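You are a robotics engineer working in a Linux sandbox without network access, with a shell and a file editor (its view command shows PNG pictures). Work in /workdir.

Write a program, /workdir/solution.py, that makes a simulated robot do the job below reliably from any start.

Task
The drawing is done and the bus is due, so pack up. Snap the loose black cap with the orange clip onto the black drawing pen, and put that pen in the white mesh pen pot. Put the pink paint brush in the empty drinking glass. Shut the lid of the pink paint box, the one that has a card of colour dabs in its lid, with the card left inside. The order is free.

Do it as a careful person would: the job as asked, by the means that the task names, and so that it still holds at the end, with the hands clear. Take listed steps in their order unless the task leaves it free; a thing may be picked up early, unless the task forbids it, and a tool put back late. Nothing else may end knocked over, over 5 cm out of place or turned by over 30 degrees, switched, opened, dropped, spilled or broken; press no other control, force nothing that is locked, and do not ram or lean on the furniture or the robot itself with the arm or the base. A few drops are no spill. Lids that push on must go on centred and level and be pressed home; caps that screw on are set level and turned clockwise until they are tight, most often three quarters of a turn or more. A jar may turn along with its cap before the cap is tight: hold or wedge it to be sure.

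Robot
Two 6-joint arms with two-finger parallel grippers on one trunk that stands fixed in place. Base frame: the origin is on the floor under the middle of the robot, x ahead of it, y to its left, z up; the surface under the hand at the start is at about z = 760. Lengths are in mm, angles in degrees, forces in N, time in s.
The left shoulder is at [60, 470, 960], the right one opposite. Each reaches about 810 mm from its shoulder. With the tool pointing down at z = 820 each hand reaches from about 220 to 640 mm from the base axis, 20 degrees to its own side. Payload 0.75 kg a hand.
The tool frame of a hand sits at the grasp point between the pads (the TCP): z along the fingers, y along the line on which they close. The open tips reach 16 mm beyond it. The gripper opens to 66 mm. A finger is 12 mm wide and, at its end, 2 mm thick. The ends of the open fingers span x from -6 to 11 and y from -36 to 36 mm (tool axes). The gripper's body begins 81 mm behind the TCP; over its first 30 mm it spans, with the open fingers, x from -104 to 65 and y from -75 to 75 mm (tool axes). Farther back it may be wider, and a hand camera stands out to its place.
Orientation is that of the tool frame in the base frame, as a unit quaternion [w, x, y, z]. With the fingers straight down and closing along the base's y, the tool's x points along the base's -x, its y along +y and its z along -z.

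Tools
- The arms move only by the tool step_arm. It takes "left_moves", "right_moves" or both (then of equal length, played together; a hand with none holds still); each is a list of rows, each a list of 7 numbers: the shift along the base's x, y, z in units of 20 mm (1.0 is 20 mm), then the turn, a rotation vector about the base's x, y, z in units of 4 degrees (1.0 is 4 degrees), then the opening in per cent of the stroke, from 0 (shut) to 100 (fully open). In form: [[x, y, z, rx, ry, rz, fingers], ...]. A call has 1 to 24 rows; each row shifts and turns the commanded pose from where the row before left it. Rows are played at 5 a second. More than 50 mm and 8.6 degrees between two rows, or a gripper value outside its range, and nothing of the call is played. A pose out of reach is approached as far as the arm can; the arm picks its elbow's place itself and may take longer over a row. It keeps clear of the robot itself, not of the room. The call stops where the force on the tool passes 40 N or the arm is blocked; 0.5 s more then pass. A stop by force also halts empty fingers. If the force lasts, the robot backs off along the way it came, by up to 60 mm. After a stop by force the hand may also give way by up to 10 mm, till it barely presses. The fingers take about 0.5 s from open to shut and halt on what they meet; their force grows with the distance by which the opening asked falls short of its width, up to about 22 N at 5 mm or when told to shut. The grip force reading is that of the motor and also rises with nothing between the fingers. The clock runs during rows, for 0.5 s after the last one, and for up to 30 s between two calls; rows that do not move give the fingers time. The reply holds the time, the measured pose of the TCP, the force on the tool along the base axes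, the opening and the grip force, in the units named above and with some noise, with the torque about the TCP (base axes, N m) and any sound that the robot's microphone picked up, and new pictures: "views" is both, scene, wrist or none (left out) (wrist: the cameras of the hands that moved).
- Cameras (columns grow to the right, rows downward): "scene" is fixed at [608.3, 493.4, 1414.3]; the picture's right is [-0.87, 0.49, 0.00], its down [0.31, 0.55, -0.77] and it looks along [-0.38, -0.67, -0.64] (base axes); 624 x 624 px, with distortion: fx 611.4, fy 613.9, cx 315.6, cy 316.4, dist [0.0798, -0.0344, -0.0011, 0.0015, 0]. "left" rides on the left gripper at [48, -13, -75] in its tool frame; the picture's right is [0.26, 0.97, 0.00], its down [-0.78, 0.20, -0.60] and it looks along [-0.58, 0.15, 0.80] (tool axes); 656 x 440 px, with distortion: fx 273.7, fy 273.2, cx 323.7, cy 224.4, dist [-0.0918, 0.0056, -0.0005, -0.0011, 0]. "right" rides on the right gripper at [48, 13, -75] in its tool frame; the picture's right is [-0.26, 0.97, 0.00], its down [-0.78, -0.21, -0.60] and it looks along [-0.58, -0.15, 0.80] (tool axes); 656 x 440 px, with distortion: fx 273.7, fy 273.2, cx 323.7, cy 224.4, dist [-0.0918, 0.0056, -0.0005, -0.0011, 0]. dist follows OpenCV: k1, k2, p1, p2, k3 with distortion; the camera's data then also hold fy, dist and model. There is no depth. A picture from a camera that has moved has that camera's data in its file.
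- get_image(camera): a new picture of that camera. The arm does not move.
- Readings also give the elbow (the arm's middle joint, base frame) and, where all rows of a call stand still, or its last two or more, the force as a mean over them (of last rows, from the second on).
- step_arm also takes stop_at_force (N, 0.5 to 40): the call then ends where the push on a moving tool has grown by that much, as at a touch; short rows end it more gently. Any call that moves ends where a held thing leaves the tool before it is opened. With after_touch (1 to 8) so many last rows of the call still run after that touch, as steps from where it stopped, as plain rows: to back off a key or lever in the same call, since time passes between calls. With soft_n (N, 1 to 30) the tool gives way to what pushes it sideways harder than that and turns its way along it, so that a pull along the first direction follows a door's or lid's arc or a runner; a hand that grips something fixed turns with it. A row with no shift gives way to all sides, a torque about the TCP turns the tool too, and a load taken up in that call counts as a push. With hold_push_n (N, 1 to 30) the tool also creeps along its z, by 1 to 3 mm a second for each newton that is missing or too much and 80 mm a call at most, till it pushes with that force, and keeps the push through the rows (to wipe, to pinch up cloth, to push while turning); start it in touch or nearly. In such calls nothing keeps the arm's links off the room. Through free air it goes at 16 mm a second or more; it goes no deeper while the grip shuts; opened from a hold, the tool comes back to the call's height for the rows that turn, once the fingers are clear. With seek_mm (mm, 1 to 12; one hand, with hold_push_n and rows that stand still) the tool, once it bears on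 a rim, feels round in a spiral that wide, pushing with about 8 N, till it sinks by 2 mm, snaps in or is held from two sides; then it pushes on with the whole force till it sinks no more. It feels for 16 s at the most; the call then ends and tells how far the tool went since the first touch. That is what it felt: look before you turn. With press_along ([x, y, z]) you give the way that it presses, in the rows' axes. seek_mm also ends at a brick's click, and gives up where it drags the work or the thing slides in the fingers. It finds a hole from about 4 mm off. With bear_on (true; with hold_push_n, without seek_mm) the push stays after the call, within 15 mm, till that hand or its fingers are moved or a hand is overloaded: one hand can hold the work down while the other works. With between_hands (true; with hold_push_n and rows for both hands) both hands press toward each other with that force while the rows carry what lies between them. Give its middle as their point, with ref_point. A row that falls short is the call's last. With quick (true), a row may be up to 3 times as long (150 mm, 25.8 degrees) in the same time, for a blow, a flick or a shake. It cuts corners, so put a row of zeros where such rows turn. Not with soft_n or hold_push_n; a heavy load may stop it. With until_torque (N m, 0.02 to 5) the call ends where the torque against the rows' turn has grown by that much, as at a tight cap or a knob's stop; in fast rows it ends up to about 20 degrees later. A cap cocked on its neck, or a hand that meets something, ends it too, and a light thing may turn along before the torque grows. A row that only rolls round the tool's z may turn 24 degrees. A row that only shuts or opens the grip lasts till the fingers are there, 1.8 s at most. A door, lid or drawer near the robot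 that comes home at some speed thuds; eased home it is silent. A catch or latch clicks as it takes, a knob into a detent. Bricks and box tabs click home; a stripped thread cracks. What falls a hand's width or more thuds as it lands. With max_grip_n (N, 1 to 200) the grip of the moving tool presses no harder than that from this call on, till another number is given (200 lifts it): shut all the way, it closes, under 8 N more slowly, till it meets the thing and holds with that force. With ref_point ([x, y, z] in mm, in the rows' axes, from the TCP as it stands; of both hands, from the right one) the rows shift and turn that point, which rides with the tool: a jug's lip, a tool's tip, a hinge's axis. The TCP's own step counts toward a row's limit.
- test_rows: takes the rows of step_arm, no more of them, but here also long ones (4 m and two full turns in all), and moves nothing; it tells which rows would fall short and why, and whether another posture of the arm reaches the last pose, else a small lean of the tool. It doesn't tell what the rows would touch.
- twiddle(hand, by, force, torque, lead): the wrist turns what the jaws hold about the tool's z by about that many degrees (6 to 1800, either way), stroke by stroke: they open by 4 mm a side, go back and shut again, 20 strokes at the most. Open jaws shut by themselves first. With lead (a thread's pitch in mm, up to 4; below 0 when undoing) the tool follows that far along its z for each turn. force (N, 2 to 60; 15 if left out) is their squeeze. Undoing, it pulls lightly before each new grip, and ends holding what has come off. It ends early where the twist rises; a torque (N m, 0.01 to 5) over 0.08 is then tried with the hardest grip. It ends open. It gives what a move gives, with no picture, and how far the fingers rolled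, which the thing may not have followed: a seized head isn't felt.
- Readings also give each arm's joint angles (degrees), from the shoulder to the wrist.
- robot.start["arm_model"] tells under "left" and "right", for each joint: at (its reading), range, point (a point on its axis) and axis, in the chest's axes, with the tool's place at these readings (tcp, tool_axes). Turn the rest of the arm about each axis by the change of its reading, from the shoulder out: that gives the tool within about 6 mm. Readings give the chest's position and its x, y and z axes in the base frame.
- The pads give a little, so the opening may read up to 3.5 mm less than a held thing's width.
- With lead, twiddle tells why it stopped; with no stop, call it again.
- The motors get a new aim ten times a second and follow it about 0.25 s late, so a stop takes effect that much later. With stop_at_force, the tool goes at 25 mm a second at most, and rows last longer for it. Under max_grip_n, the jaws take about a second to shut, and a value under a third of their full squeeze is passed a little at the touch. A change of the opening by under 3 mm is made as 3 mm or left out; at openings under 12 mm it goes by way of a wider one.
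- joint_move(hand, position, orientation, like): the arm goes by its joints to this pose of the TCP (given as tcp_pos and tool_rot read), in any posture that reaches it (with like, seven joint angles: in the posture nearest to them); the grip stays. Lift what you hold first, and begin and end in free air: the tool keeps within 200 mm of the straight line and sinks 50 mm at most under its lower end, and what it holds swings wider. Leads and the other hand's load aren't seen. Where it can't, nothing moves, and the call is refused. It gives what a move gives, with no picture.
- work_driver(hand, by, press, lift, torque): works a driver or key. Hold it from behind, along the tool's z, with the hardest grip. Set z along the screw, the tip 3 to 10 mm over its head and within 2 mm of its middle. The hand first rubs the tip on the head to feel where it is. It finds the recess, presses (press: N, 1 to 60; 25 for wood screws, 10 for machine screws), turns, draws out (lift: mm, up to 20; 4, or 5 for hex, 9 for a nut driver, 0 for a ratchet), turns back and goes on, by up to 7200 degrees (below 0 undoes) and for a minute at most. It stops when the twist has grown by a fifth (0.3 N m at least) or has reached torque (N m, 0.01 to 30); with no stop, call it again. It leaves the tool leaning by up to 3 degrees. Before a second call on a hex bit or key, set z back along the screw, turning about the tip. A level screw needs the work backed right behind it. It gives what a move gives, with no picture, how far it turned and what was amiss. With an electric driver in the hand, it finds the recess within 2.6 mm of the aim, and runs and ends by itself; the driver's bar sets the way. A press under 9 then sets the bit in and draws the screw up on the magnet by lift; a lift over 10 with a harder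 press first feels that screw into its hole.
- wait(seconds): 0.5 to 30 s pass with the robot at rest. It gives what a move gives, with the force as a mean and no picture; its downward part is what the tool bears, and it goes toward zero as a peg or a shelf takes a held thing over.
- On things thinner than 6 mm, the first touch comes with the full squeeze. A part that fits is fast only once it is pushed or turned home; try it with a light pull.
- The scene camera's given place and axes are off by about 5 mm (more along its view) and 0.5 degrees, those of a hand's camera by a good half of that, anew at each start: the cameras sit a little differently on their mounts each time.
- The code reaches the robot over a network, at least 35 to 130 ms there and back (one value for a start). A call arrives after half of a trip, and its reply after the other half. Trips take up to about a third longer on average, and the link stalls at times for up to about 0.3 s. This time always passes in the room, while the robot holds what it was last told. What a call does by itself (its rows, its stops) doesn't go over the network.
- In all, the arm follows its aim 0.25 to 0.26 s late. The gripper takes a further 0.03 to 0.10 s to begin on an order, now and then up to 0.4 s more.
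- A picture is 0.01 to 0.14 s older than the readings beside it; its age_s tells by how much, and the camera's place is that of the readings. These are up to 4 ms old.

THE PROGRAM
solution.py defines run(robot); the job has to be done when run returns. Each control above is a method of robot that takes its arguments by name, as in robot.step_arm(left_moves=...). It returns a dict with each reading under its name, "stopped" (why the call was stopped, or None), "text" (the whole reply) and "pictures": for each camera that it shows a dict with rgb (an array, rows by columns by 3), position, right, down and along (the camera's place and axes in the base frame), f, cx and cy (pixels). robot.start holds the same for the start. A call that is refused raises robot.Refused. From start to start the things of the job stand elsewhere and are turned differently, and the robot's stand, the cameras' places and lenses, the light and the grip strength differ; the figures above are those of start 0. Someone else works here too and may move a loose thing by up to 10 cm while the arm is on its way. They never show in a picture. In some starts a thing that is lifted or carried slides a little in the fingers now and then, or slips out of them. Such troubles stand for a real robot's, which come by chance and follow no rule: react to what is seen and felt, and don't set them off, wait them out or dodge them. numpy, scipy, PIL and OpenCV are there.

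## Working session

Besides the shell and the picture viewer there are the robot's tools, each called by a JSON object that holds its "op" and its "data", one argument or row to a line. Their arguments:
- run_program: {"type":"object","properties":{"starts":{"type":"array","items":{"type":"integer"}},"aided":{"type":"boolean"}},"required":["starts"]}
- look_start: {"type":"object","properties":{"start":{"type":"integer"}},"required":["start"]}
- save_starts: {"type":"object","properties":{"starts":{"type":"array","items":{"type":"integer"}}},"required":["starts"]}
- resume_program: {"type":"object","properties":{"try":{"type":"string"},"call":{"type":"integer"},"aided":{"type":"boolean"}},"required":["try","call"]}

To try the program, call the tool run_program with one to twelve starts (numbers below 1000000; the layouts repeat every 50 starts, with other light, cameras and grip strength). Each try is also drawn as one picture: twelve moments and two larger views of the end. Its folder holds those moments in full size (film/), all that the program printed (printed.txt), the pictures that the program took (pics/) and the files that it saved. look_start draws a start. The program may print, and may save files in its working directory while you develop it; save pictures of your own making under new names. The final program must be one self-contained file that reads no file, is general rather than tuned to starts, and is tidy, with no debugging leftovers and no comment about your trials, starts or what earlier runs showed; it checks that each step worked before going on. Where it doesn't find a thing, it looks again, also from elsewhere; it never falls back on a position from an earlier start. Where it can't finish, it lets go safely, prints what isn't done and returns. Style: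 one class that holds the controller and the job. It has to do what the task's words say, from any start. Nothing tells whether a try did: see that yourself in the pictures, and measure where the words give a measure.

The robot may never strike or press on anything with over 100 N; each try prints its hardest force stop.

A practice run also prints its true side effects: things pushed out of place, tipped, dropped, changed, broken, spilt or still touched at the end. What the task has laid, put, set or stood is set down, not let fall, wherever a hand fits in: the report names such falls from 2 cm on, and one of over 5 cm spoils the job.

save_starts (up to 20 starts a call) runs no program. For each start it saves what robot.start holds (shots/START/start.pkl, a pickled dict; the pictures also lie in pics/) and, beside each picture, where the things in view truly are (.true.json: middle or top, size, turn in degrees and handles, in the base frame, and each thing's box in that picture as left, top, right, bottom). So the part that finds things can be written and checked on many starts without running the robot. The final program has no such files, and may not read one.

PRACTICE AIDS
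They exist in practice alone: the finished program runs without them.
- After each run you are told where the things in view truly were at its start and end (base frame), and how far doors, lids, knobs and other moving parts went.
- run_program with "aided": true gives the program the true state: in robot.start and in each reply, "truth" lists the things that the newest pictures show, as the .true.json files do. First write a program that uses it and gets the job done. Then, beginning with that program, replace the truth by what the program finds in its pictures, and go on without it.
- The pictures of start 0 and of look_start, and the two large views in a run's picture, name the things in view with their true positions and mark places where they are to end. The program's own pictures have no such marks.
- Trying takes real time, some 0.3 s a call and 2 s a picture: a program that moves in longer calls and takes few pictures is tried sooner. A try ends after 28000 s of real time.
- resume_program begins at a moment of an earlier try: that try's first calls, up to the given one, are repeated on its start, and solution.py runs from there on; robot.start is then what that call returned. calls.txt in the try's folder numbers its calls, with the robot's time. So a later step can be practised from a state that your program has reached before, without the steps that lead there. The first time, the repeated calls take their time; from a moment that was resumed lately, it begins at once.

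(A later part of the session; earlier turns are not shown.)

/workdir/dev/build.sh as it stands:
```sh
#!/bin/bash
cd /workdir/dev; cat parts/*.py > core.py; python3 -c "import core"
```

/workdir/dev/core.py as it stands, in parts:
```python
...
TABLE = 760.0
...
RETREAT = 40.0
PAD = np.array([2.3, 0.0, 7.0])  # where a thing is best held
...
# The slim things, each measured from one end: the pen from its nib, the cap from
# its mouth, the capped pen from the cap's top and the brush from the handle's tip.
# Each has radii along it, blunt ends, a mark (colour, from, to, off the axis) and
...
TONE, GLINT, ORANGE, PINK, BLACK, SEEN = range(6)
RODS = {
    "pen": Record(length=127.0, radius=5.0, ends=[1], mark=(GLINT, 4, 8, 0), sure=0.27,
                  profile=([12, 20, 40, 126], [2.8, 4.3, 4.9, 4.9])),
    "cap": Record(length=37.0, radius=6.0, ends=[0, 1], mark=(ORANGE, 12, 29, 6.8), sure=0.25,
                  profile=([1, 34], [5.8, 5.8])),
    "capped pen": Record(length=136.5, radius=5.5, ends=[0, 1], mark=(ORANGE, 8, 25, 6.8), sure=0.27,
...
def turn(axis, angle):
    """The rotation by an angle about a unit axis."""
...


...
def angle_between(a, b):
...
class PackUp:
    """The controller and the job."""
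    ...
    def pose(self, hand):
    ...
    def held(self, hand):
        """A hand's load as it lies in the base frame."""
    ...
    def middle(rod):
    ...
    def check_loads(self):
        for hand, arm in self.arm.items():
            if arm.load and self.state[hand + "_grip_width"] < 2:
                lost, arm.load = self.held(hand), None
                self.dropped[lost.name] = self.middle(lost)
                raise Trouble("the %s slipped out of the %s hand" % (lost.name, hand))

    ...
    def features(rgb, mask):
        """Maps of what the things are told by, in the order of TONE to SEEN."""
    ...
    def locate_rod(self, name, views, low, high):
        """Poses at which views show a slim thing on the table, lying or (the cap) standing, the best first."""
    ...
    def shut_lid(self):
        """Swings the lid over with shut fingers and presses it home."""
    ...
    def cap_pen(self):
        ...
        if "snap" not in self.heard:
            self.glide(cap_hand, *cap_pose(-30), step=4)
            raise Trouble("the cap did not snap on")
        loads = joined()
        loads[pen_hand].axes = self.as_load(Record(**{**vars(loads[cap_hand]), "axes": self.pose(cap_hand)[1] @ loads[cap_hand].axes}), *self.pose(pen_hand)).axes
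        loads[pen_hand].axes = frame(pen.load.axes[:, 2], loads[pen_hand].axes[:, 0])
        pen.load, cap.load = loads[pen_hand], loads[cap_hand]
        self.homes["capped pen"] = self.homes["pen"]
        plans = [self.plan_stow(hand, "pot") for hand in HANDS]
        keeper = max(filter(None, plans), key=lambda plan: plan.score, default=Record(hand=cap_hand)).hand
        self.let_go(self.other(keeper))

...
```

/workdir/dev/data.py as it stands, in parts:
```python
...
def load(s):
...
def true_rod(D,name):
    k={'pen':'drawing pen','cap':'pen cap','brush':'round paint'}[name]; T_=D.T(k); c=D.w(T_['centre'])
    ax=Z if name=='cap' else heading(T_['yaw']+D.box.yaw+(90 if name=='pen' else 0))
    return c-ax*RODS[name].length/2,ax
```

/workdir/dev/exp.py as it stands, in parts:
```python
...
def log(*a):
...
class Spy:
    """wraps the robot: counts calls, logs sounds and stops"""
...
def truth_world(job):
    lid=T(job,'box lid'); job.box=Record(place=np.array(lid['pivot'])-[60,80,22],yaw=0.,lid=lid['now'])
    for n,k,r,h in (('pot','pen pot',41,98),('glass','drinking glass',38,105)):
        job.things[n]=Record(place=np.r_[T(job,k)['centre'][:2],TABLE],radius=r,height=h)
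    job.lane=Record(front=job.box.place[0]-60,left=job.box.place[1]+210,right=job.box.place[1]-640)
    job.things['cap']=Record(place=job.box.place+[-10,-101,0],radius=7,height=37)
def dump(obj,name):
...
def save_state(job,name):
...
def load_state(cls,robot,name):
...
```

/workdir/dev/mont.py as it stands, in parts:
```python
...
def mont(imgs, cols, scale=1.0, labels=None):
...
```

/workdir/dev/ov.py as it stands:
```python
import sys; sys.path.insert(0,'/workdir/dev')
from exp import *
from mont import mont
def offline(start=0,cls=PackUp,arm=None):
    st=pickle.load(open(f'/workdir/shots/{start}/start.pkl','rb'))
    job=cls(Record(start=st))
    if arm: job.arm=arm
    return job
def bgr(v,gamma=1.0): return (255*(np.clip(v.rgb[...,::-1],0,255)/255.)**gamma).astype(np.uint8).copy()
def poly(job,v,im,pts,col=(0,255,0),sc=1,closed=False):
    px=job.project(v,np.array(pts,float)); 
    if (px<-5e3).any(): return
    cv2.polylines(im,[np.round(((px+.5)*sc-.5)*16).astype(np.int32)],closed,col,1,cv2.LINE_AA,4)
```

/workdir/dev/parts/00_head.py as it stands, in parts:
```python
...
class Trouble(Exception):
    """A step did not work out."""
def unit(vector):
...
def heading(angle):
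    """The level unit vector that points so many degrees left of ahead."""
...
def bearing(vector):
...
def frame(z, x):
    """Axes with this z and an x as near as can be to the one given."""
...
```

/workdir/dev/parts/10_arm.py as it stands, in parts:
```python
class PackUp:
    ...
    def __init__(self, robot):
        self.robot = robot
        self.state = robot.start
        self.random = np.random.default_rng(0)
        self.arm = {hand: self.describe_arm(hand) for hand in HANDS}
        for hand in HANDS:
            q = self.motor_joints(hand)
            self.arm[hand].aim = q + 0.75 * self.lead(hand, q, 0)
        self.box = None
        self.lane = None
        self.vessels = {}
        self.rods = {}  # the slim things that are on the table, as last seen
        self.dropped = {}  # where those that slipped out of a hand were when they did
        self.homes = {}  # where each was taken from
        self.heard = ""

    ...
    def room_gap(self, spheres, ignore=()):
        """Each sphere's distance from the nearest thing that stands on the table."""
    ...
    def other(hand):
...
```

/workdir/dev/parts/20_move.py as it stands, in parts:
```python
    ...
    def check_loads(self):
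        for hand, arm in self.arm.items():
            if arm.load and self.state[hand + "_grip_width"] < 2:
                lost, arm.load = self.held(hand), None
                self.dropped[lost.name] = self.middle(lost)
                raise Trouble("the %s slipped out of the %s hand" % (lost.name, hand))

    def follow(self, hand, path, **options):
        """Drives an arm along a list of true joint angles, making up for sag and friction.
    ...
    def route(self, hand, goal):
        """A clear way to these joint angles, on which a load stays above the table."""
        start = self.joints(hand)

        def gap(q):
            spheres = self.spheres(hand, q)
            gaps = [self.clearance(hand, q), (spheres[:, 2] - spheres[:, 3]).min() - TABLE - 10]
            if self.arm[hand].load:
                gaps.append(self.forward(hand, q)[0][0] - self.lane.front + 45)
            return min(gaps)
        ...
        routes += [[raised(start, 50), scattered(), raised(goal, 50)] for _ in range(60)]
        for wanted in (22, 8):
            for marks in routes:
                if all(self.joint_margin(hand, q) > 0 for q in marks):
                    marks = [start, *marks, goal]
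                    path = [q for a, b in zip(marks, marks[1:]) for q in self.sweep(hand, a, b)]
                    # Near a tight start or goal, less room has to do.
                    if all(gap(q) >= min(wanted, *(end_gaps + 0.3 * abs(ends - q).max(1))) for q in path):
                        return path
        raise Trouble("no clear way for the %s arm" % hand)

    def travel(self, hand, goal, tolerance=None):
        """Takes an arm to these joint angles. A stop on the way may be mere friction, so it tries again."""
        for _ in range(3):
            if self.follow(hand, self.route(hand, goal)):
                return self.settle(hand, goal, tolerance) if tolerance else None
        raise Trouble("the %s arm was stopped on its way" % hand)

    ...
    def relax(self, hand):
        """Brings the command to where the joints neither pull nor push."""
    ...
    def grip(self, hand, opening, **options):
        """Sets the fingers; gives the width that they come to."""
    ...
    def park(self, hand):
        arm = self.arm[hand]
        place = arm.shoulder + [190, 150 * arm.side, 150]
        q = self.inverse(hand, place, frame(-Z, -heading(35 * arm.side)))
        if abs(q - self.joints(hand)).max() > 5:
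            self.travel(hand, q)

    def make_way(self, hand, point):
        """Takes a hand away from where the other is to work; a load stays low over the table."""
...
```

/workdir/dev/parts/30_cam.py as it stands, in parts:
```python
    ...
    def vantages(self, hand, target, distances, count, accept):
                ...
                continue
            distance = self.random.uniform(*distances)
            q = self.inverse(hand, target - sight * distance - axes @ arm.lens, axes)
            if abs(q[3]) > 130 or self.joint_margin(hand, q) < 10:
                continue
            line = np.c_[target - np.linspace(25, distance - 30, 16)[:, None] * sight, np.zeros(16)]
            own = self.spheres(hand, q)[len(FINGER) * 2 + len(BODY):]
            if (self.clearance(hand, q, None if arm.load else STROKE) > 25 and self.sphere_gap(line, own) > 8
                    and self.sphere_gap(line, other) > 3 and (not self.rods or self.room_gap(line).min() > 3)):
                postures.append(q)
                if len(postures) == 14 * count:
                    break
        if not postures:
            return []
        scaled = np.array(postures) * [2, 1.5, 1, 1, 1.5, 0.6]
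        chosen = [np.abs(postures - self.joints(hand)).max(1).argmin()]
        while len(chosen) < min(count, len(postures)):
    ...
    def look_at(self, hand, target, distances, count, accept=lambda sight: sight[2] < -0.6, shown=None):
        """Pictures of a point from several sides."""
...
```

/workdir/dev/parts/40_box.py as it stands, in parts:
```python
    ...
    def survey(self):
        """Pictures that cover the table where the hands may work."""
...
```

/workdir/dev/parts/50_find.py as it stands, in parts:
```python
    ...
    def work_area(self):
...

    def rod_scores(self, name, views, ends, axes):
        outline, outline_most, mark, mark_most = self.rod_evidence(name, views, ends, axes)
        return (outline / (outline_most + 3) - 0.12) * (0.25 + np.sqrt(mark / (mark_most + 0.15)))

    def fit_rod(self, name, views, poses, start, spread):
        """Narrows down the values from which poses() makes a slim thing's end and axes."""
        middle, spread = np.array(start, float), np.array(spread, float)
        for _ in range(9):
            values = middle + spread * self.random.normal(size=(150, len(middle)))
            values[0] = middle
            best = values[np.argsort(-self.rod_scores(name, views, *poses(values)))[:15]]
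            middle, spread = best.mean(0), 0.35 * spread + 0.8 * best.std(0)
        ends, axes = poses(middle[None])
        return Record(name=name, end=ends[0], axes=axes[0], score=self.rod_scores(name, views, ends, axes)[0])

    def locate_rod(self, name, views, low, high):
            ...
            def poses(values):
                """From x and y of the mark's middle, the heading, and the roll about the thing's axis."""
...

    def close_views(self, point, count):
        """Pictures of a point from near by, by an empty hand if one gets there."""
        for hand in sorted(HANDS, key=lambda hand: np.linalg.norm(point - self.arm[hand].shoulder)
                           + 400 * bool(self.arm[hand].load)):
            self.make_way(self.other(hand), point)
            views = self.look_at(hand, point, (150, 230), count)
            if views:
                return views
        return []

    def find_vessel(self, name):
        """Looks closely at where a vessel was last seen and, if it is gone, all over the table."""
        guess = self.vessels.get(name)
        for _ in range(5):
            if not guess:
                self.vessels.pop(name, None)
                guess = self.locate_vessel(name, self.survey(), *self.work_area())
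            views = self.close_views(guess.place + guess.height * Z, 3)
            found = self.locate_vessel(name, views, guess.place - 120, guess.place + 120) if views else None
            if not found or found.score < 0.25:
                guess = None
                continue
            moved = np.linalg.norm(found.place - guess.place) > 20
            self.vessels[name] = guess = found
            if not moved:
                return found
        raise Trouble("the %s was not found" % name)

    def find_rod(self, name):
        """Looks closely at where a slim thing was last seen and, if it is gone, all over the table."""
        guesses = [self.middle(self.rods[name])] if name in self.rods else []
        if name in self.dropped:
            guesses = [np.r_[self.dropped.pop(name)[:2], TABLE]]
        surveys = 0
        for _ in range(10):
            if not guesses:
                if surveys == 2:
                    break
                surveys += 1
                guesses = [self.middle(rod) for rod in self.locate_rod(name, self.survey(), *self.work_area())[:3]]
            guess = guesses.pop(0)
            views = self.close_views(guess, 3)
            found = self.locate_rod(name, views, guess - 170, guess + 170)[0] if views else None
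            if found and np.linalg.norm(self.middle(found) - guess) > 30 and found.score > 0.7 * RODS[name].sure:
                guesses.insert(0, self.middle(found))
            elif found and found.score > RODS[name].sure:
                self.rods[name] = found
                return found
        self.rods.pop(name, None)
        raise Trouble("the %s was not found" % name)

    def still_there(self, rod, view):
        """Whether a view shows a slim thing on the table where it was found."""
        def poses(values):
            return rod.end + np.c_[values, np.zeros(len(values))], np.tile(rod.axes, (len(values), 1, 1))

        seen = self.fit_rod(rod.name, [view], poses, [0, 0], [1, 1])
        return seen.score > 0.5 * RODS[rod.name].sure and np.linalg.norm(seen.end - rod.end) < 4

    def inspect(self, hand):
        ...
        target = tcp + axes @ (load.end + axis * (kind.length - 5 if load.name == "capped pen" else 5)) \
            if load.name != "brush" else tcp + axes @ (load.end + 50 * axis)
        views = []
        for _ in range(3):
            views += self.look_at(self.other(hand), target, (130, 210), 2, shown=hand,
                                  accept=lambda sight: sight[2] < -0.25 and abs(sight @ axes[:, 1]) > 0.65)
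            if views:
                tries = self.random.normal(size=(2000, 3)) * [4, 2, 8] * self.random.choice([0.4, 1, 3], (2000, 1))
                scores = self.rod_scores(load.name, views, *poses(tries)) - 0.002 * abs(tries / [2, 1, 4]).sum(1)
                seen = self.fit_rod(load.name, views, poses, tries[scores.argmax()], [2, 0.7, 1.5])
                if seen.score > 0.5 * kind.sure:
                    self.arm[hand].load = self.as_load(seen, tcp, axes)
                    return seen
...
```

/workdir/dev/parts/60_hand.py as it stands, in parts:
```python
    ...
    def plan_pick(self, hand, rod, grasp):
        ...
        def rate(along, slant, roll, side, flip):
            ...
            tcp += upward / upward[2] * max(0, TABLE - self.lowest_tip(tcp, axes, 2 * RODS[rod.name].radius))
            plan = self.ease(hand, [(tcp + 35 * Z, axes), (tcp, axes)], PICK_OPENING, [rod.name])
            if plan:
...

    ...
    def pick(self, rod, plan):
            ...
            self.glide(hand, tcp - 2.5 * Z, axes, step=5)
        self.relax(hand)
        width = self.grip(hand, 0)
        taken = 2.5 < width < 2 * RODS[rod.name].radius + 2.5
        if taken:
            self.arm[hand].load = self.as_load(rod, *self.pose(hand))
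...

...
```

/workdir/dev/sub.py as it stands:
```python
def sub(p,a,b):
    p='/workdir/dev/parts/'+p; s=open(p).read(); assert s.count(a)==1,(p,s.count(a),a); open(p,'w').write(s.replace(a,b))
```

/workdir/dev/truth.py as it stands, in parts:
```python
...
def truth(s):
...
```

```bash
cd /workdir/dev; df -h /workdir | tail -1; cat > trial.py <<'E'
"""Logging subclass for aided trials: compares what the program finds with the truth."""
from exp import *
import core
KEY={'pen':'drawing pen','cap':'pen cap','brush':'round paint','capped pen':'drawing pen','pot':'pen pot','glass':'drinking'}
def pack(v):
    d=dict(vars(v)); d['rgb']=cv2.imencode('.png',v.rgb.astype(np.uint8))[1]; d['mask']=cv2.imencode('.png',v.maps[...,SEEN].astype(np.uint8))[1]; del d['maps']; return d
def unpack(d):
    v=Record(**d); v.rgb=cv2.imdecode(d['rgb'],1).astype(np.float32); v.maps=PackUp.features(v.rgb,cv2.imdecode(d['mask'],0).astype(np.float32)); return v
class Trial(getattr(core,'PackUp')):
    gauge=None; recent=None; count=0
    def tr(s,name):
        t=[t for n,t in s.robot.truth.items() if KEY.get(name,name) in n]; return t[0] if t else None
    def w(s,p): return s.gauge[0]+turn(Z,s.gauge[1])@(np.array(p,float)-s.gauge[2])
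    def err(s,rod):
        t=s.tr(rod.name)
        if not t or not s.gauge: return ''
        m=rod.end+rod.axes[:,2]*73 if rod.name=='capped pen' else s.middle(rod)
        tilt=angle_between(rod.axes[:,2],Z); tilt=min(tilt,180-tilt)
        return 'err %s tilt %.0f/%s'%(np.round(m-s.w(t['centre']),1),90-tilt if rod.name=='brush' else tilt,t['tilt'])
    def say(s,*a): log('%d t%.0f'%(s.robot.n,s.state['t']),*a)
    def keep(s,tag,**k):
        s.count+=1; t={n:(s.w(s.tr(n)['centre']) if s.gauge else None,s.tr(n)['yaw'],s.tr(n)['tilt']) for n in KEY if s.tr(n)}
        pickle.dump(dict(views=[pack(v) for v in s.recent or []],truth=t,box=s.box,lane=s.lane,vessels=s.vessels,**k),open('v%02d_%s.pkl'%(s.count,tag.replace(' ','')),'wb')); s.recent=[]
    def look(s,*a,**k):
        v=super().look(*a,**k); s.recent=(s.recent or [])+[v]; return v
    def calibrate(s):
        r=super().calibrate(); lid=s.tr('box lid')
        if lid: s.gauge=(s.box.place.copy(),s.box.yaw,np.array(lid['pivot'])-[60,80,22])
        s.say('box',s.box.place,round(s.box.yaw,1),s.box.lid); s.recent=[]; return r
    def take_stock(s):
        super().take_stock(); s.recent=[]; s.say('stock',*['%s %.2f'%(n,r.score) for n,r in {**s.vessels,**s.rods}.items()])
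    def find_rod(s,name):
        try: r=super().find_rod(name)
        except Trouble: s.keep('lost_'+name); raise
        s.say('found',name,'%.2f'%r.score,s.err(r),len(s.recent),'views'); s.keep('find_'+name,rod=r); return r
    def find_vessel(s,name):
        r=super().find_vessel(name); t=s.tr(name); s.say('found',name,'%.2f'%r.score,t and s.gauge and np.round((r.place-s.w(t['centre']))[:2],1),len(s.recent),'views'); s.keep('find_'+name); return r
    def fit_rod(s,*a,**k):
        s.fitted=super().fit_rod(*a,**k); return s.fitted
    def still_there(s,rod,view):
        r=super().still_there(rod,view); s.say('  hover',r,'%.2f'%s.fitted.score,np.round(s.fitted.end-rod.end,1)); s.keep('hover_'+rod.name,rod=rod); return r
    def load_text(s,h):
        l=s.arm[h].load; a=l.axes[:,2]; al=(PAD-l.end)@a
        return 'along %.1f off %.1f slant %.1f'%(al,(l.end-PAD)@np.cross(Y,a)*-np.sign(a[0]),-np.degrees(np.arctan2(a[0],a[2])))
    def pick(s,rod,plan):
        s.say('  pick',rod.name,plan.hand,np.round(plan.values,1),'score %.0f'%plan.score,np.round(plan.postures[-1])); super().pick(rod,plan)
        s.say('  picked',s.load_text(plan.hand),'width',s.state[plan.hand+'_grip_width'])
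    def inspect(s,h):
        s.recent=[]; before=s.held(h); text=s.load_text(h); load=s.arm[h].load; r=super().inspect(h)
        s.say('  inspect',before.name,'%.2f'%s.fitted.score,bool(r),len(s.recent),'| was',text,s.err(before),'| now',s.load_text(h),s.err(s.held(h)))
        s.keep('inspect_'+before.name,rod=s.held(h),before=before,pose=s.pose(h)); return r
    def plan_meeting(s,*a):
        t0=time.process_time(); p=super().plan_meeting(*a); s.say('  meeting',p and (round(p.score),np.round(p.values),np.round(p.holder.postures[0]),np.round(p.mover.postures[1])),'%.1fs'%(time.process_time()-t0)); return p
    def plan_stow(s,h,n):
        p=super().plan_stow(h,n); s.say('  plan_stow',h,p and (round(p.score),np.round(p.values),np.round(p.postures[1]))); return p
    def let_go(s,h,*a):
        l=s.arm[h].load
        if l: r=s.held(h); s.robot.get_image(camera='scene'); s.say('  let go',h,l.name,s.tr(l.name) and s.tr(l.name).get('foot_top_z'),s.err(r))
        super().let_go(h,*a)
        if l: s.robot.get_image(camera='scene'); t=s.tr(l.name); s.say('  after',t and (t['centre'],t['tilt'],t.get('foot_top_z')))
    def step(s,name,*a):
        for k in range(3):
            try:
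                getattr(s,name)(*a); s.say('DONE',name,*a); s.recent=[]; save_state(s,name+''.join(a).replace(' ','')+'.state'); return True
            except Trouble as e: s.say('TROUBLE',name,e)
        return False
E
cat > ../solution.py <<'E'
import sys; sys.path.insert(0,'/workdir/dev')
from trial import *
def run(robot):
    job=Trial(Spy(robot))
    job.step('take_stock') and job.step('shut_lid') and job.step('cap_pen') and job.step('stow','capped pen','pot') and job.step('stow','brush','glass')
E
```

```text
/dev/vda        252G  2.3G   79G   3% /
```

{"op": "run_program", "data": {
  "starts": [0],
  "aided": true
}}

```text
start 0: the program ran to its end; ended at 304 s after 155 calls; force stops 0; side effects: none; picture: runs/019_start0/film.png
truly, at the start (base frame, mm): black drawing pen middle [480.0, -103.0, 765.0], turned 0.0 degrees; pen pot middle [560.0, -130.0, 809.0], turned -90.0 degrees; round paint brush middle [390.0, -248.0, 763.0], turned -69.0 degrees; drinking glass middle [484.0, -276.0, 813.0], turned 173.0 degrees; new paint box lid middle [489.0, 80.0, 836.0], turned to 112.7 degrees (shut 0.0, open 185.0); new umber paint pan middle [375.0, 92.0, 775.0], turned -90.0 degrees; new olive paint pan middle [375.0, 74.0, 775.0], turned -90.0 degrees; new sap green paint pan middle [375.0, 111.0, 775.0], turned -90.0 degrees; new sepia paint pan middle [375.0, 55.0, 775.0], turned -90.0 degrees; new sienna paint pan middle [375.0, 130.0, 775.0], turned -90.0 degrees; colour swatch card middle [487.0, 80.0, 834.0], turned -90.0 degrees; new slate paint pan middle [375.0, 37.0, 775.0], turned -90.0 degrees; new indigo paint pan middle [396.0, 92.0, 775.0], turned -90.0 degrees; new turquoise paint pan middle [396.0, 74.0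, 775.0], turned -90.0 degrees; new black paint pan middle [375.0, 18.0, 775.0], turned -90.0 degrees; new sky blue paint pan middle [396.0, 111.0, 775.0], turned -90.0 degrees
truly, at the end (base frame, mm): black drawing pen middle [480.0, -103.0, 765.0], turned 0.0 degrees; pen pot middle [560.0, -130.0, 809.0], turned -90.0 degrees; round paint brush middle [390.0, -248.0, 763.0], turned -69.0 degrees; drinking glass middle [484.0, -276.0, 813.0], turned 173.0 degrees; new paint box lid middle [399.0, 81.0, 788.0], turned to -0.0 degrees (shut 0.0, open 185.0); black pen cap middle [390.0, -21.0, 778.0], turned -90.0 degrees; new apricot paint pan middle [436.0, 19.0, 775.0], turned -90.0 degrees; new coral paint pan middle [436.0, 37.0, 775.0], turned -90.0 degrees; new ochre paint pan middle [437.0, 56.0, 775.0], turned -90.0 degrees; colour swatch card middle [400.0, 81.0, 780.0], turned -90.0 degrees; new paint box middle [400.0, 81.0, 771.0], turned -90.0 degrees; new magenta paint pan middle [416.0, 93.0, 775.0], turned -90.0 degrees; new indigo paint pan middle [395.0, 93.0, 775.0], turned -90.0 degrees; new deep yellow paint pan middle [437.0, 112.0, 775.0], turned -90.0 degrees; new umber paint pan middle [375.0, 93.0, 775.0], turned -90.0 degrees; new vermilion paint pan middle [416.0, 112.0, 775.0], turned -90.0 degrees
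truly, parts that move: new paint box lid turns from 0 (shut) to 185 (open) degrees: 112.7 at the start, -0 to 112.7 on the way, -0 at the end; desk lamp switch slides from 0 (shut) to 2 (open) mm: -0 at the start, -0 to -0 on the way, -0 at the end; pocket journal cover turns from 0 (shut) to 180 (open) degrees: 180 at the start, 180 to 180 on the way, 180 at the end; top sketchbook page turns from 0 (shut) to 178 (open) degrees: -0 at the start, -0 to -0 on the way, -0 at the end; used paint box lid turns from 0 (shut) to 185 (open) degrees: 183.2 at the start, 183.2 to 183.2 on the way, 183.2 at the end
```

```bash
cd /workdir; cut -c1-260 runs/019_start0/out.txt
```

```text
62 t114 box [399.62  80.16 760.  ] -0.0 118.0
93 t159 stock pot 0.45 glass 0.38 pen 0.33 cap 0.39 brush 0.66
93 t159 DONE take_stock
state saved at call 93 t 158.7
  [call 102 t 188.4 ] heard: click
104 t191 DONE shut_lid
state saved at call 104 t 191.0
116 t218 found pen 0.37 err [ 0.4 -0.6  0. ] tilt 90/90 3 views
116 t218   pick pen right [ 50.   52.  -13.6   0.6   0.5] score 11 [  31.   40.   97.   69.   27. -122.]
121 t229   hover False 0.11 [0.  1.2 0. ]
121 t229 TROUBLE cap_pen the pen is no longer where it was
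134 t259 found pen 0.37 err [ 0.4 -0.5  0. ] tilt 90/90 3 views
134 t259   pick pen right [ 50.   52.  -13.5   0.8   0.6] score 11 [  31.   40.   97.   68.   27. -122.]
139 t271   hover False 0.11 [0.1 1.4 0. ]
139 t271 TROUBLE cap_pen the pen is no longer where it was
150 t293 found pen 0.35 err [ 0.6 -1.   0. ] tilt 90/90 3 views
150 t293   pick pen right [ 50.   52.  -13.3   0.7   0.8] score 11 [  31.   40.   97.   68.   28. -121.]
155 t304   hover False 0.10 [-0.1 -0.7  0. ]
155 t304 TROUBLE cap_pen the pen is no longer where it was
```

```bash
cd /workdir/dev; cat > show.py <<'E'
"""show.py out.png scale file.pkl...: the kept views with the fitted rod and the mask's edge drawn in"""
from ov import *
from trial import unpack
def draw(job,v,rods,sc=1,gamma=0.7):
    im=bgr(v,gamma)
    if sc!=1: im=cv2.resize(im,None,fx=sc,fy=sc,interpolation=cv2.INTER_CUBIC)
    m=cv2.resize(v.maps[...,SEEN].astype(np.uint8),None,fx=sc,fy=sc,interpolation=0)
    im[cv2.morphologyEx(m,cv2.MORPH_GRADIENT,np.ones((2,2)))>0]=(255,120,0)
    for rod,col in rods:
        k=RODS[rod.name]; st,r=k.profile; a=rod.axes[:,2]; ac=unit(np.cross(a,rod.end-v.place))
        for side in (-1,1): poly(job,v,im,[rod.end+s*a+side*(q+0.0)*ac for s,q in zip(st,r)],col,sc)
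        poly(job,v,im,[rod.end-2*ac,rod.end+2*ac],col,sc)
    return im
if __name__=='__main__':
    job=offline(0); ims=[]
    for f in sys.argv[3:]:
        d=pickle.load(open(f,'rb'))
        for v in d['views'][-3:]:
            v=unpack(v); ims.append(draw(job,v,[(d[k],c) for k,c in (('rod',(0,255,0)),) if k in d]))
    cv2.imwrite(sys.argv[1],mont(ims,3 if len(ims)>4 else 2,float(sys.argv[2])))
E
python3 show.py ../view/a.png 1 ../runs/019_start0/v0[12]*
```

```text
(no output)
```

View /workdir/view/a.png

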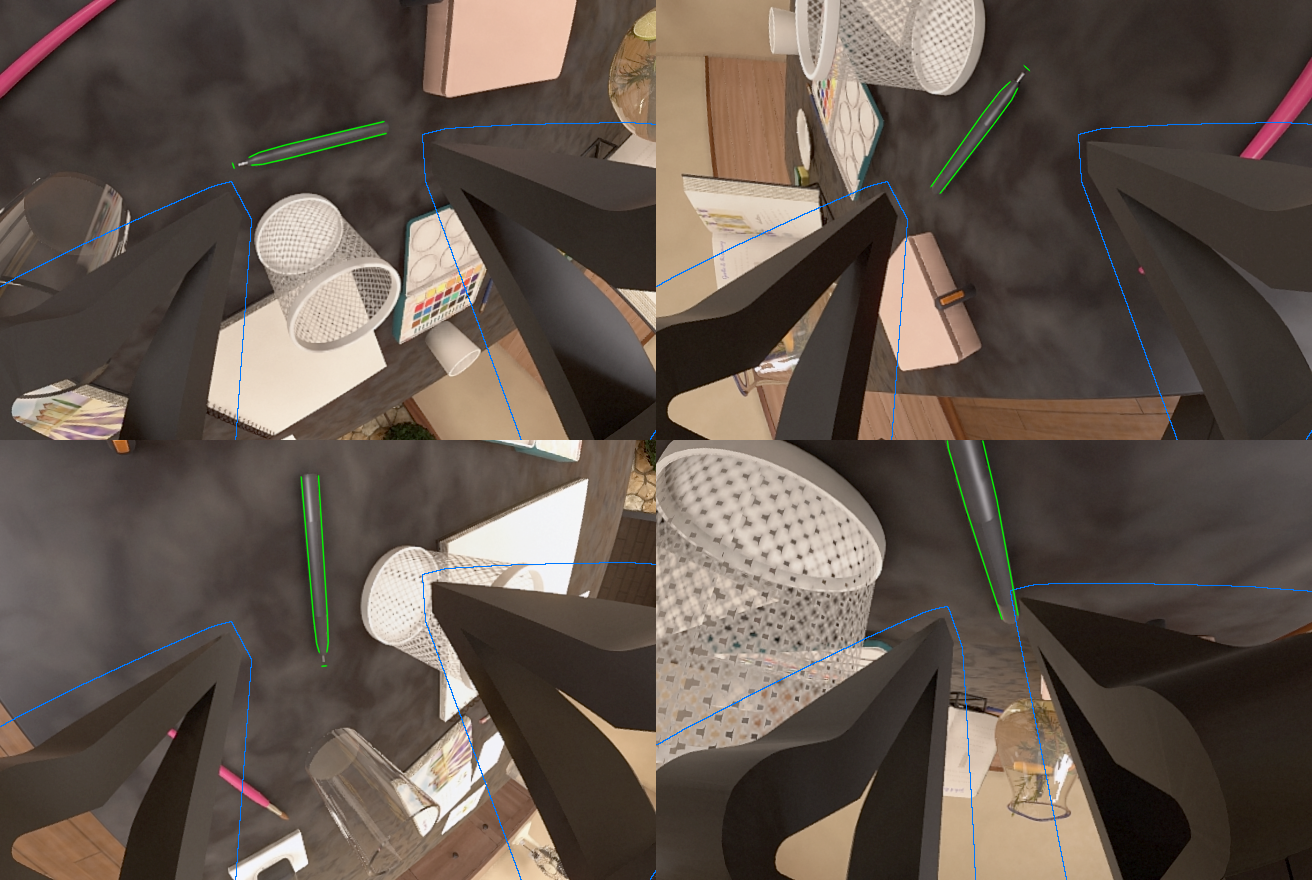

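```bash
cd /workdir/dev; python3 - <<'E'
from sub import sub
sub('50_find.py','''    def rod_scores(self, name, views, ends, axes):
''','''    def rod_scores(self, name, views, ends, axes, expected=False):
        """One score for each pose. Where the thing is expected, its mark may well be hidden."""
''')
sub('50_find.py','''np.sqrt(mark / (mark_most + 0.15)))''','''np.sqrt((mark + 0.1 * expected) / (mark_most + 0.15)))''')
sub('50_find.py','''poses, start, spread):''','''poses, start, spread, expected=False):''')
sub('50_find.py','''*poses(values)))[:15]]''','''*poses(values), expected))[:15]]''')
sub('50_find.py','''        return Record(name=name, end=ends[0], axes=axes[0], score=self.rod_scores(name, views, ends, axes)[0])
''','''        score = self.rod_scores(name, views, ends, axes, expected)[0]
        return Record(name=name, end=ends[0], axes=axes[0], score=score)
''')
sub('50_find.py','[0, 0], [1, 1])','[0, 0], [1, 1], True)')
sub('50_find.py','[2, 0.7, 1.5])','[2, 0.7, 1.5], True)')
sub('50_find.py','*poses(tries)) - 0.002','*poses(tries), True) - 0.002')
sub('60_hand.py','[(tcp + 35 * Z, axes), (tcp, axes)]','[(tcp - RETREAT * axes[:, 2], axes), (tcp, axes)]')
E
./build.sh; cat > ../solution.py <<'E'
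import sys; sys.path.insert(0,'/workdir/dev')
from trial import *
def run(robot):
    job=load_state(Trial,robot,'/workdir/runs/019_start0/shut_lid.state')
    job.step('cap_pen') and job.step('stow','capped pen','pot') and job.step('stow','brush','glass')
E
```

```text
(no output)
```

{"op": "resume_program", "data": {
  "try": "019_start0",
  "call": 104,
  "aided": true
}}

```text
start 0: the program ran to its end; ended at 551 s after 185 calls; force stops 1, the hardest at 40 N; side effects: pen is still touched; picture: runs/020_start0/film.png
truly, at the start (base frame, mm): black drawing pen middle [480.0, -103.0, 765.0], turned 0.0 degrees; pen pot middle [560.0, -130.0, 809.0], turned -90.0 degrees; round paint brush middle [390.0, -248.0, 763.0], turned -69.0 degrees; drinking glass middle [484.0, -276.0, 813.0], turned 173.0 degrees; new paint box lid middle [489.0, 80.0, 836.0], turned to 112.7 degrees (shut 0.0, open 185.0); new umber paint pan middle [375.0, 92.0, 775.0], turned -90.0 degrees; new olive paint pan middle [375.0, 74.0, 775.0], turned -90.0 degrees; new sap green paint pan middle [375.0, 111.0, 775.0], turned -90.0 degrees; new sepia paint pan middle [375.0, 55.0, 775.0], turned -90.0 degrees; new sienna paint pan middle [375.0, 130.0, 775.0], turned -90.0 degrees; colour swatch card middle [487.0, 80.0, 834.0], turned -90.0 degrees; new slate paint pan middle [375.0, 37.0, 775.0], turned -90.0 degrees; new indigo paint pan middle [396.0, 92.0, 775.0], turned -90.0 degrees; new turquoise paint pan middle [396.0, 74.0, 775.0], turned -90.0 degrees; new black paint pan middle [375.0, 18.0, 775.0], turned -90.0 degrees; new sky blue paint pan middle [396.0, 111.0, 775.0], turned -90.0 degrees
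truly, at the end (base frame, mm): black drawing pen middle [348.0, 138.0, 872.0], turned -112.0 degrees; pen pot middle [560.0, -130.0, 809.0], turned -90.0 degrees; round paint brush middle [390.0, -248.0, 763.0], turned -69.0 degrees; drinking glass middle [484.0, -276.0, 813.0], turned 173.0 degrees; new paint box lid middle [399.0, 81.0, 788.0], turned to -0.0 degrees (shut 0.0, open 185.0); black pen cap middle [390.0, -21.0, 778.0], turned -90.0 degrees; new paint box middle [400.0, 81.0, 771.0], turned -90.0 degrees; glass water jug middle [459.0, 447.0, 873.0], turned -90.0 degrees; used paint box lid middle [645.0, 68.0, 773.0], turned to 183.2 degrees (shut 0.0, open 185.0); desk lamp plug middle [390.0, -410.0, 772.0], turned -90.0 degrees; used apricot paint pan middle [728.0, 130.0, 775.0], turned 90.0 degrees; used coral paint pan middle [728.0, 111.0, 775.0], turned 90.0 degrees; used ochre paint pan middle [728.0, 93.0, 775.0], turned 90.0 degrees; travel journal middle [693.0, 329.0, 888.0], turned -82.0 degrees; used orange paint pan middle [728.0, 74.0, 775.0], turned 90.0 degrees; used lemon yellow paint pan middle [728.0, 56.0, 775.0], turned 90.0 degrees
truly, parts that move: new paint box lid turns from 0 (shut) to 185 (open) degrees: 112.7 at the start, -0 to 112.7 on the way, -0 at the end; desk lamp switch slides from 0 (shut) to 2 (open) mm: -0 at the start, -0 to -0 on the way, -0 at the end; pocket journal cover turns from 0 (shut) to 180 (open) degrees: 180 at the start, 180 to 180 on the way, 180 at the end; top sketchbook page turns from 0 (shut) to 178 (open) degrees: -0 at the start, -0 to -0 on the way, -0 at the end; used paint box lid turns from 0 (shut) to 185 (open) degrees: 183.2 at the start, 183.2 to 183.2 on the way, 183.2 at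 the end
```

```bash
cd /workdir; cut -c1-260 runs/020_start0/out.txt
```

```text
13 t220 found pen 0.35 err [ 0.2 -0.7  0. ] tilt 90/90 3 views
13 t220   pick pen right [ 51.3  57.1 -11.9   0.4   0.3] score 10 [  33.   40.   94.   52.   27. -104.]
19 t233   hover True 0.48 [0.3 0.6 0. ]
23 t239   picked along 52.4 off 8.9 slant 56.5 width 8.5
  [call 83 t 354.4 ] stopped in row 4 (right hand): the force on the tool passed its limit at 40 N (the readings are from after the stop); the commanded pose is now the measured one
130 t439 TROUBLE cap_pen no clear way for the left arm
181 t544 TROUBLE cap_pen no clear way for the left arm
185 t551 TROUBLE cap_pen no clear way for the left arm
```

```bash
cd /workdir
ls runs/020_start0 | head -30; cd dev; python3 - <<'E'
from show import *
job=offline(0)
d=pickle.load(open(sorted(__import__('glob').glob('../runs/020_start0/v*lost*'))[0],'rb'))
V=[unpack(v) for v in d['views']]; print(len(V),[v.camera[0] for v in V]); job.box=d['box']; job.lane=d['lane']
g=d['truth']['cap'][0]; print(g)
for r in job.locate_rod('cap',V[:3],g-170,g+170)[:4]: print(r.end,r.axes[:,2],r.axes[:,0],r.score)
cv2.imwrite('../view/a.png',mont([draw(job,v,[]) for v in V[:6]],3,0.8))
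E
```

```text
calls.txt
film
film.png
out.txt
pics
printed.txt
solution.py
v01_find_pen.pkl
v02_hover_pen.pkl
v03_lost_cap.pkl
v04_lost_cap.pkl
v05_lost_cap.pkl
30 ['l', 'r', 'r', 'r', 'r', 'r', 'r', 'r', 'r', 'l', 'l', 'l', 'l', 'l', 'l', 'l', 'r', 'r', 'r', 'r', 'r', 'r', 'r', 'r', 'r', 'r', 'r', 'l', 'l', 'l']
[389.6  -20.84 778.  ]
[382.87 -27.8  760.  ] [0. 0. 1.] [ 0.33 -0.95  0.  ] 0.09311364731936156
[249.48  -0.54 760.  ] [0. 0. 1.] [0.99 0.16 0.  ] 0.07685510523304999
[233.59  -6.3  760.  ] [0. 0. 1.] [0.98 0.21 0.  ] 0.07323793742996972
[378.61 -31.6  766.  ] [-0.66 -0.75  0.  ] [ 0.75 -0.66  0.  ] 0.06050454534550975
```

View /workdir/view/a.png

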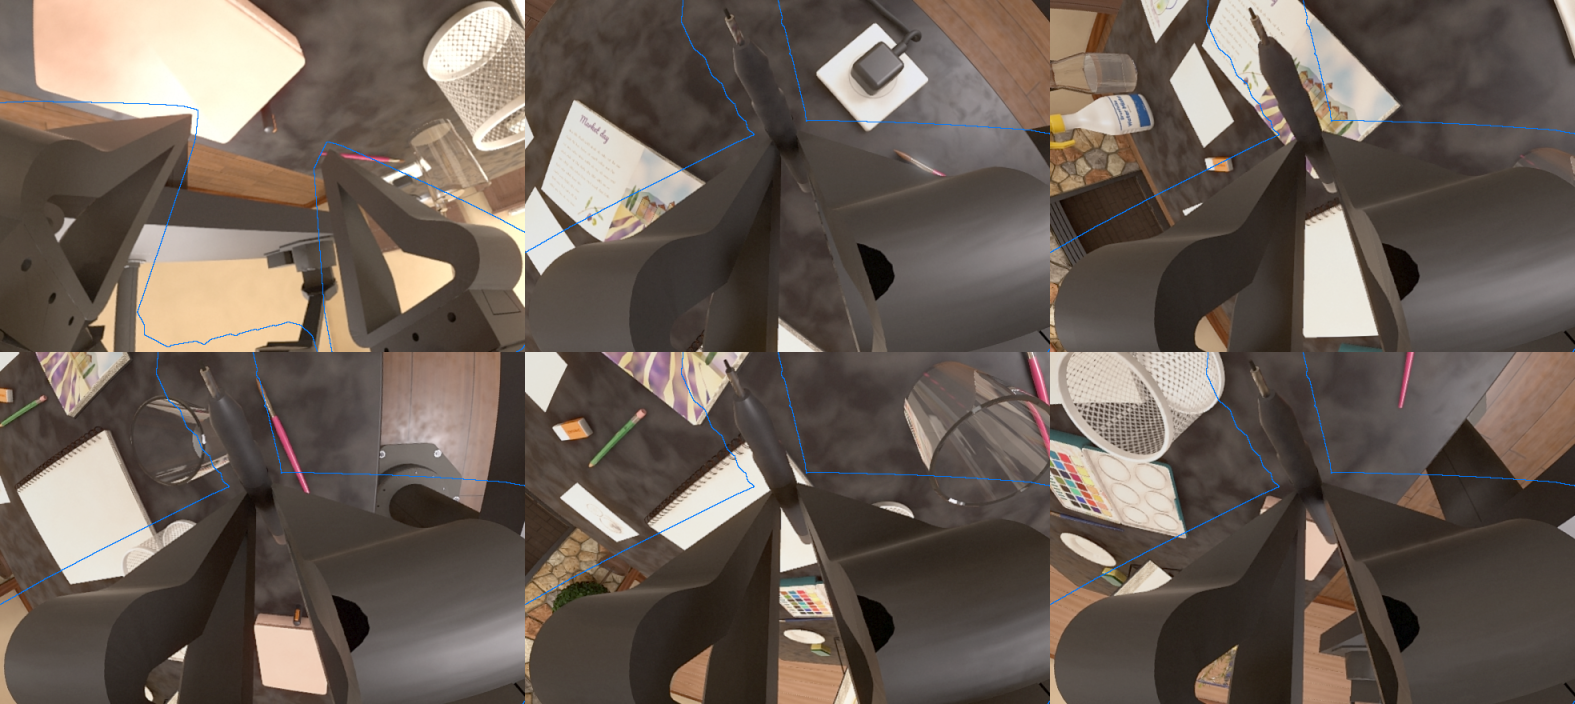

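```bash
cd /workdir/dev; python3 - <<'E'
from sub import sub
sub('30_cam.py','''(not self.rods or self.room_gap(line).min() > 3)):''','''(not self.rods or self.room_gap(line, RODS).min() > 1)):''')
sub('30_cam.py','''            self.travel(hand, q)
            if not''','''            if not self.route(hand, q):
                continue
            self.travel(hand, q)
            if not''')
sub('20_move.py','''                        return path
        raise Trouble("no clear way for the %s arm" % hand)
''','''                        return path
        return None
''')
sub('20_move.py','''            if self.follow(hand, self.route(hand, goal)):
''','''            path = self.route(hand, goal)
            if not path:
                raise Trouble("no clear way for the %s arm" % hand)
            if self.follow(hand, path):
''')
sub('20_move.py','''on which a load stays above the table."""''','''on which a load stays above the table; None if there is none."""''')
sub('50_find.py','''    def close_views(self, point, count):
        """Pictures of a point from near by, by an empty hand if one gets there."""
''','''    def close_views(self, point, facing=np.zeros(3)):
        """Pictures of a point from near by and not from behind, by an empty hand if one gets there."""
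        views = []
''')
sub('50_find.py','''            self.make_way(self.other(hand), point)
            views = self.look_at(hand, point, (150, 230), count)
            if views:
                return views
        return []
''','''            if len(views) < 2:
                self.make_way(self.other(hand), point)
                views += self.look_at(hand, point, (140, 230), 3, lambda sight: sight[2] < -0.6 and sight @ facing < 0.1)
        return views
''')
sub('50_find.py','''guess.height * Z, 3)''','''guess.height * Z)''')
s=open('parts/50_find.py').read()
a=s.index('    def find_rod'); b=s.index('    def still_there')
s=s[:a]+'''    def find_rod(self, name):
        """Looks closely at where a slim thing was last seen and, if it is gone, all over the table."""
        kind = RODS[name]
        guesses = [self.rods[name]] if name in self.rods else []
        surveys = 0
        for _ in range(10):
            if not guesses:
                if surveys == 2:
                    break
                surveys += 1
                guesses = self.locate_rod(name, self.survey(), *self.work_area())[:3]
            guess = guesses.pop(0)
            place = self.middle(guess)
            views = self.close_views(place, guess.axes[:, 0] * (kind.mark[3] > 0 and guess.axes[2, 2] > 0.7))
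            if views:
                found = self.locate_rod(name, views, place - 170, place + 170)[0]
                if found.score > kind.sure and np.linalg.norm(self.middle(found) - place) < 30:
                    self.rods[name] = found
                    return found
                if found.score > max(0.6 * kind.sure, guess.score * (np.linalg.norm(found.end - guess.end) < 10)):
                    guesses.insert(0, found)
        self.rods.pop(name, None)
        raise Trouble("the %s was not found" % name)

'''+s[b:]
open('parts/50_find.py','w').write(s)
sub('20_move.py','''                self.dropped[lost.name] = self.middle(lost)
''','''                axes = frame(heading(bearing(lost.axes[:, 2])), Z)
                below = np.r_[self.middle(lost)[:2], TABLE + RODS[lost.name].radius]
                self.rods[lost.name] = Record(name=lost.name, axes=axes, score=0,
                                              end=below - axes[:, 2] * RODS[lost.name].length / 2)
''')
sub('10_arm.py','''        self.dropped = {}  # where those that slipped out of a hand were when they did
''','')
sub('60_hand.py','''        self.relax(hand)
        width = self.grip(hand, 0)
''','''        width = self.grip(hand, 0)
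        self.relax(hand)
''')
E
./build.sh
```

```text
(no output)
```

{"op": "resume_program", "data": {
  "try": "019_start0",
  "call": 104,
  "aided": true
}}

```text
start 0: the program ran to its end; ended at 320 s after 61 calls; force stops 0; side effects: pen is still touched; picture: runs/021_start0/film.png
truly, at the start (base frame, mm): black drawing pen middle [480.0, -103.0, 765.0], turned 0.0 degrees; pen pot middle [560.0, -130.0, 809.0], turned -90.0 degrees; round paint brush middle [390.0, -248.0, 763.0], turned -69.0 degrees; drinking glass middle [484.0, -276.0, 813.0], turned 173.0 degrees; new paint box lid middle [489.0, 80.0, 836.0], turned to 112.7 degrees (shut 0.0, open 185.0); new umber paint pan middle [375.0, 92.0, 775.0], turned -90.0 degrees; new olive paint pan middle [375.0, 74.0, 775.0], turned -90.0 degrees; new sap green paint pan middle [375.0, 111.0, 775.0], turned -90.0 degrees; new sepia paint pan middle [375.0, 55.0, 775.0], turned -90.0 degrees; new sienna paint pan middle [375.0, 130.0, 775.0], turned -90.0 degrees; colour swatch card middle [487.0, 80.0, 834.0], turned -90.0 degrees; new slate paint pan middle [375.0, 37.0, 775.0], turned -90.0 degrees; new indigo paint pan middle [396.0, 92.0, 775.0], turned -90.0 degrees; new turquoise paint pan middle [396.0, 74.0, 775.0], turned -90.0 degrees; new black paint pan middle [375.0, 18.0, 775.0], turned -90.0 degrees; new sky blue paint pan middle [396.0, 111.0, 775.0], turned -90.0 degrees
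truly, at the end (base frame, mm): black drawing pen middle [346.0, 228.0, 873.0], turned 62.0 degrees; pen pot middle [561.0, -128.0, 809.0], turned -90.0 degrees; round paint brush middle [390.0, -248.0, 763.0], turned -69.0 degrees; drinking glass middle [484.0, -276.0, 813.0], turned 173.0 degrees; new paint box lid middle [399.0, 81.0, 788.0], turned to -0.0 degrees (shut 0.0, open 185.0); black pen cap middle [390.0, -21.0, 778.0], turned -90.0 degrees; new paint box middle [400.0, 81.0, 771.0], turned -90.0 degrees; glass water jug middle [459.0, 447.0, 873.0], turned -90.0 degrees; used paint box lid middle [645.0, 68.0, 773.0], turned to 183.2 degrees (shut 0.0, open 185.0); used sand paint pan middle [728.0, 18.0, 775.0], turned 90.0 degrees; used deep yellow paint pan middle [728.0, 37.0, 775.0], turned 90.0 degrees; used lemon yellow paint pan middle [728.0, 56.0, 775.0], turned 90.0 degrees; used orange paint pan middle [728.0, 74.0, 775.0], turned 90.0 degrees; used ochre paint pan middle [728.0, 93.0, 775.0], turned 90.0 degrees; used coral paint pan middle [728.0, 111.0, 775.0], turned 90.0 degrees; used brick red paint pan middle [749.0, 93.0, 775.0], turned 90.0 degrees
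truly, parts that move: new paint box lid turns from 0 (shut) to 185 (open) degrees: 112.7 at the start, -0 to 112.7 on the way, -0 at the end; used paint box lid turns from 0 (shut) to 185 (open) degrees: 183.2 at the start, 183.2 to 183.2 on the way, 183.2 at the end; top sketchbook page turns from 0 (shut) to 178 (open) degrees: -0 at the start, -0 to -0 on the way, -0 at the end; travel journal cover turns from 0 (shut) to 174 (open) degrees: 135 at the start, 135 to 135 on the way, 135 at the end
```

```bash
cd /workdir; cut -c1-260 runs/021_start0/out.txt
```

```text
13 t220 found pen 0.35 err [ 0.4 -0.7  0. ] tilt 90/90 3 views
13 t220   pick pen right [ 50.2  68.  -12.8   0.2   0.4] score 10 [ 37.  40.  90.  22.  28. -73.]
19 t231   hover True 0.52 [0.2 0.5 0. ]
23 t237   picked along 53.5 off 7.5 slant 67.5 width 8.5
34 t262 found cap 0.43 err [0.3 3.  0.5] tilt 0/0 3 views
35 t266 TROUBLE cap_pen no free hand reaches the cap
48 t295 found cap 0.31 err [1.4 1.2 0.5] tilt 0/0 3 views
49 t297 TROUBLE cap_pen no free hand reaches the cap
60 t318 found cap 0.36 err [-0.3  1.2  0.5] tilt 0/0 3 views
61 t320 TROUBLE cap_pen no free hand reaches the cap
```

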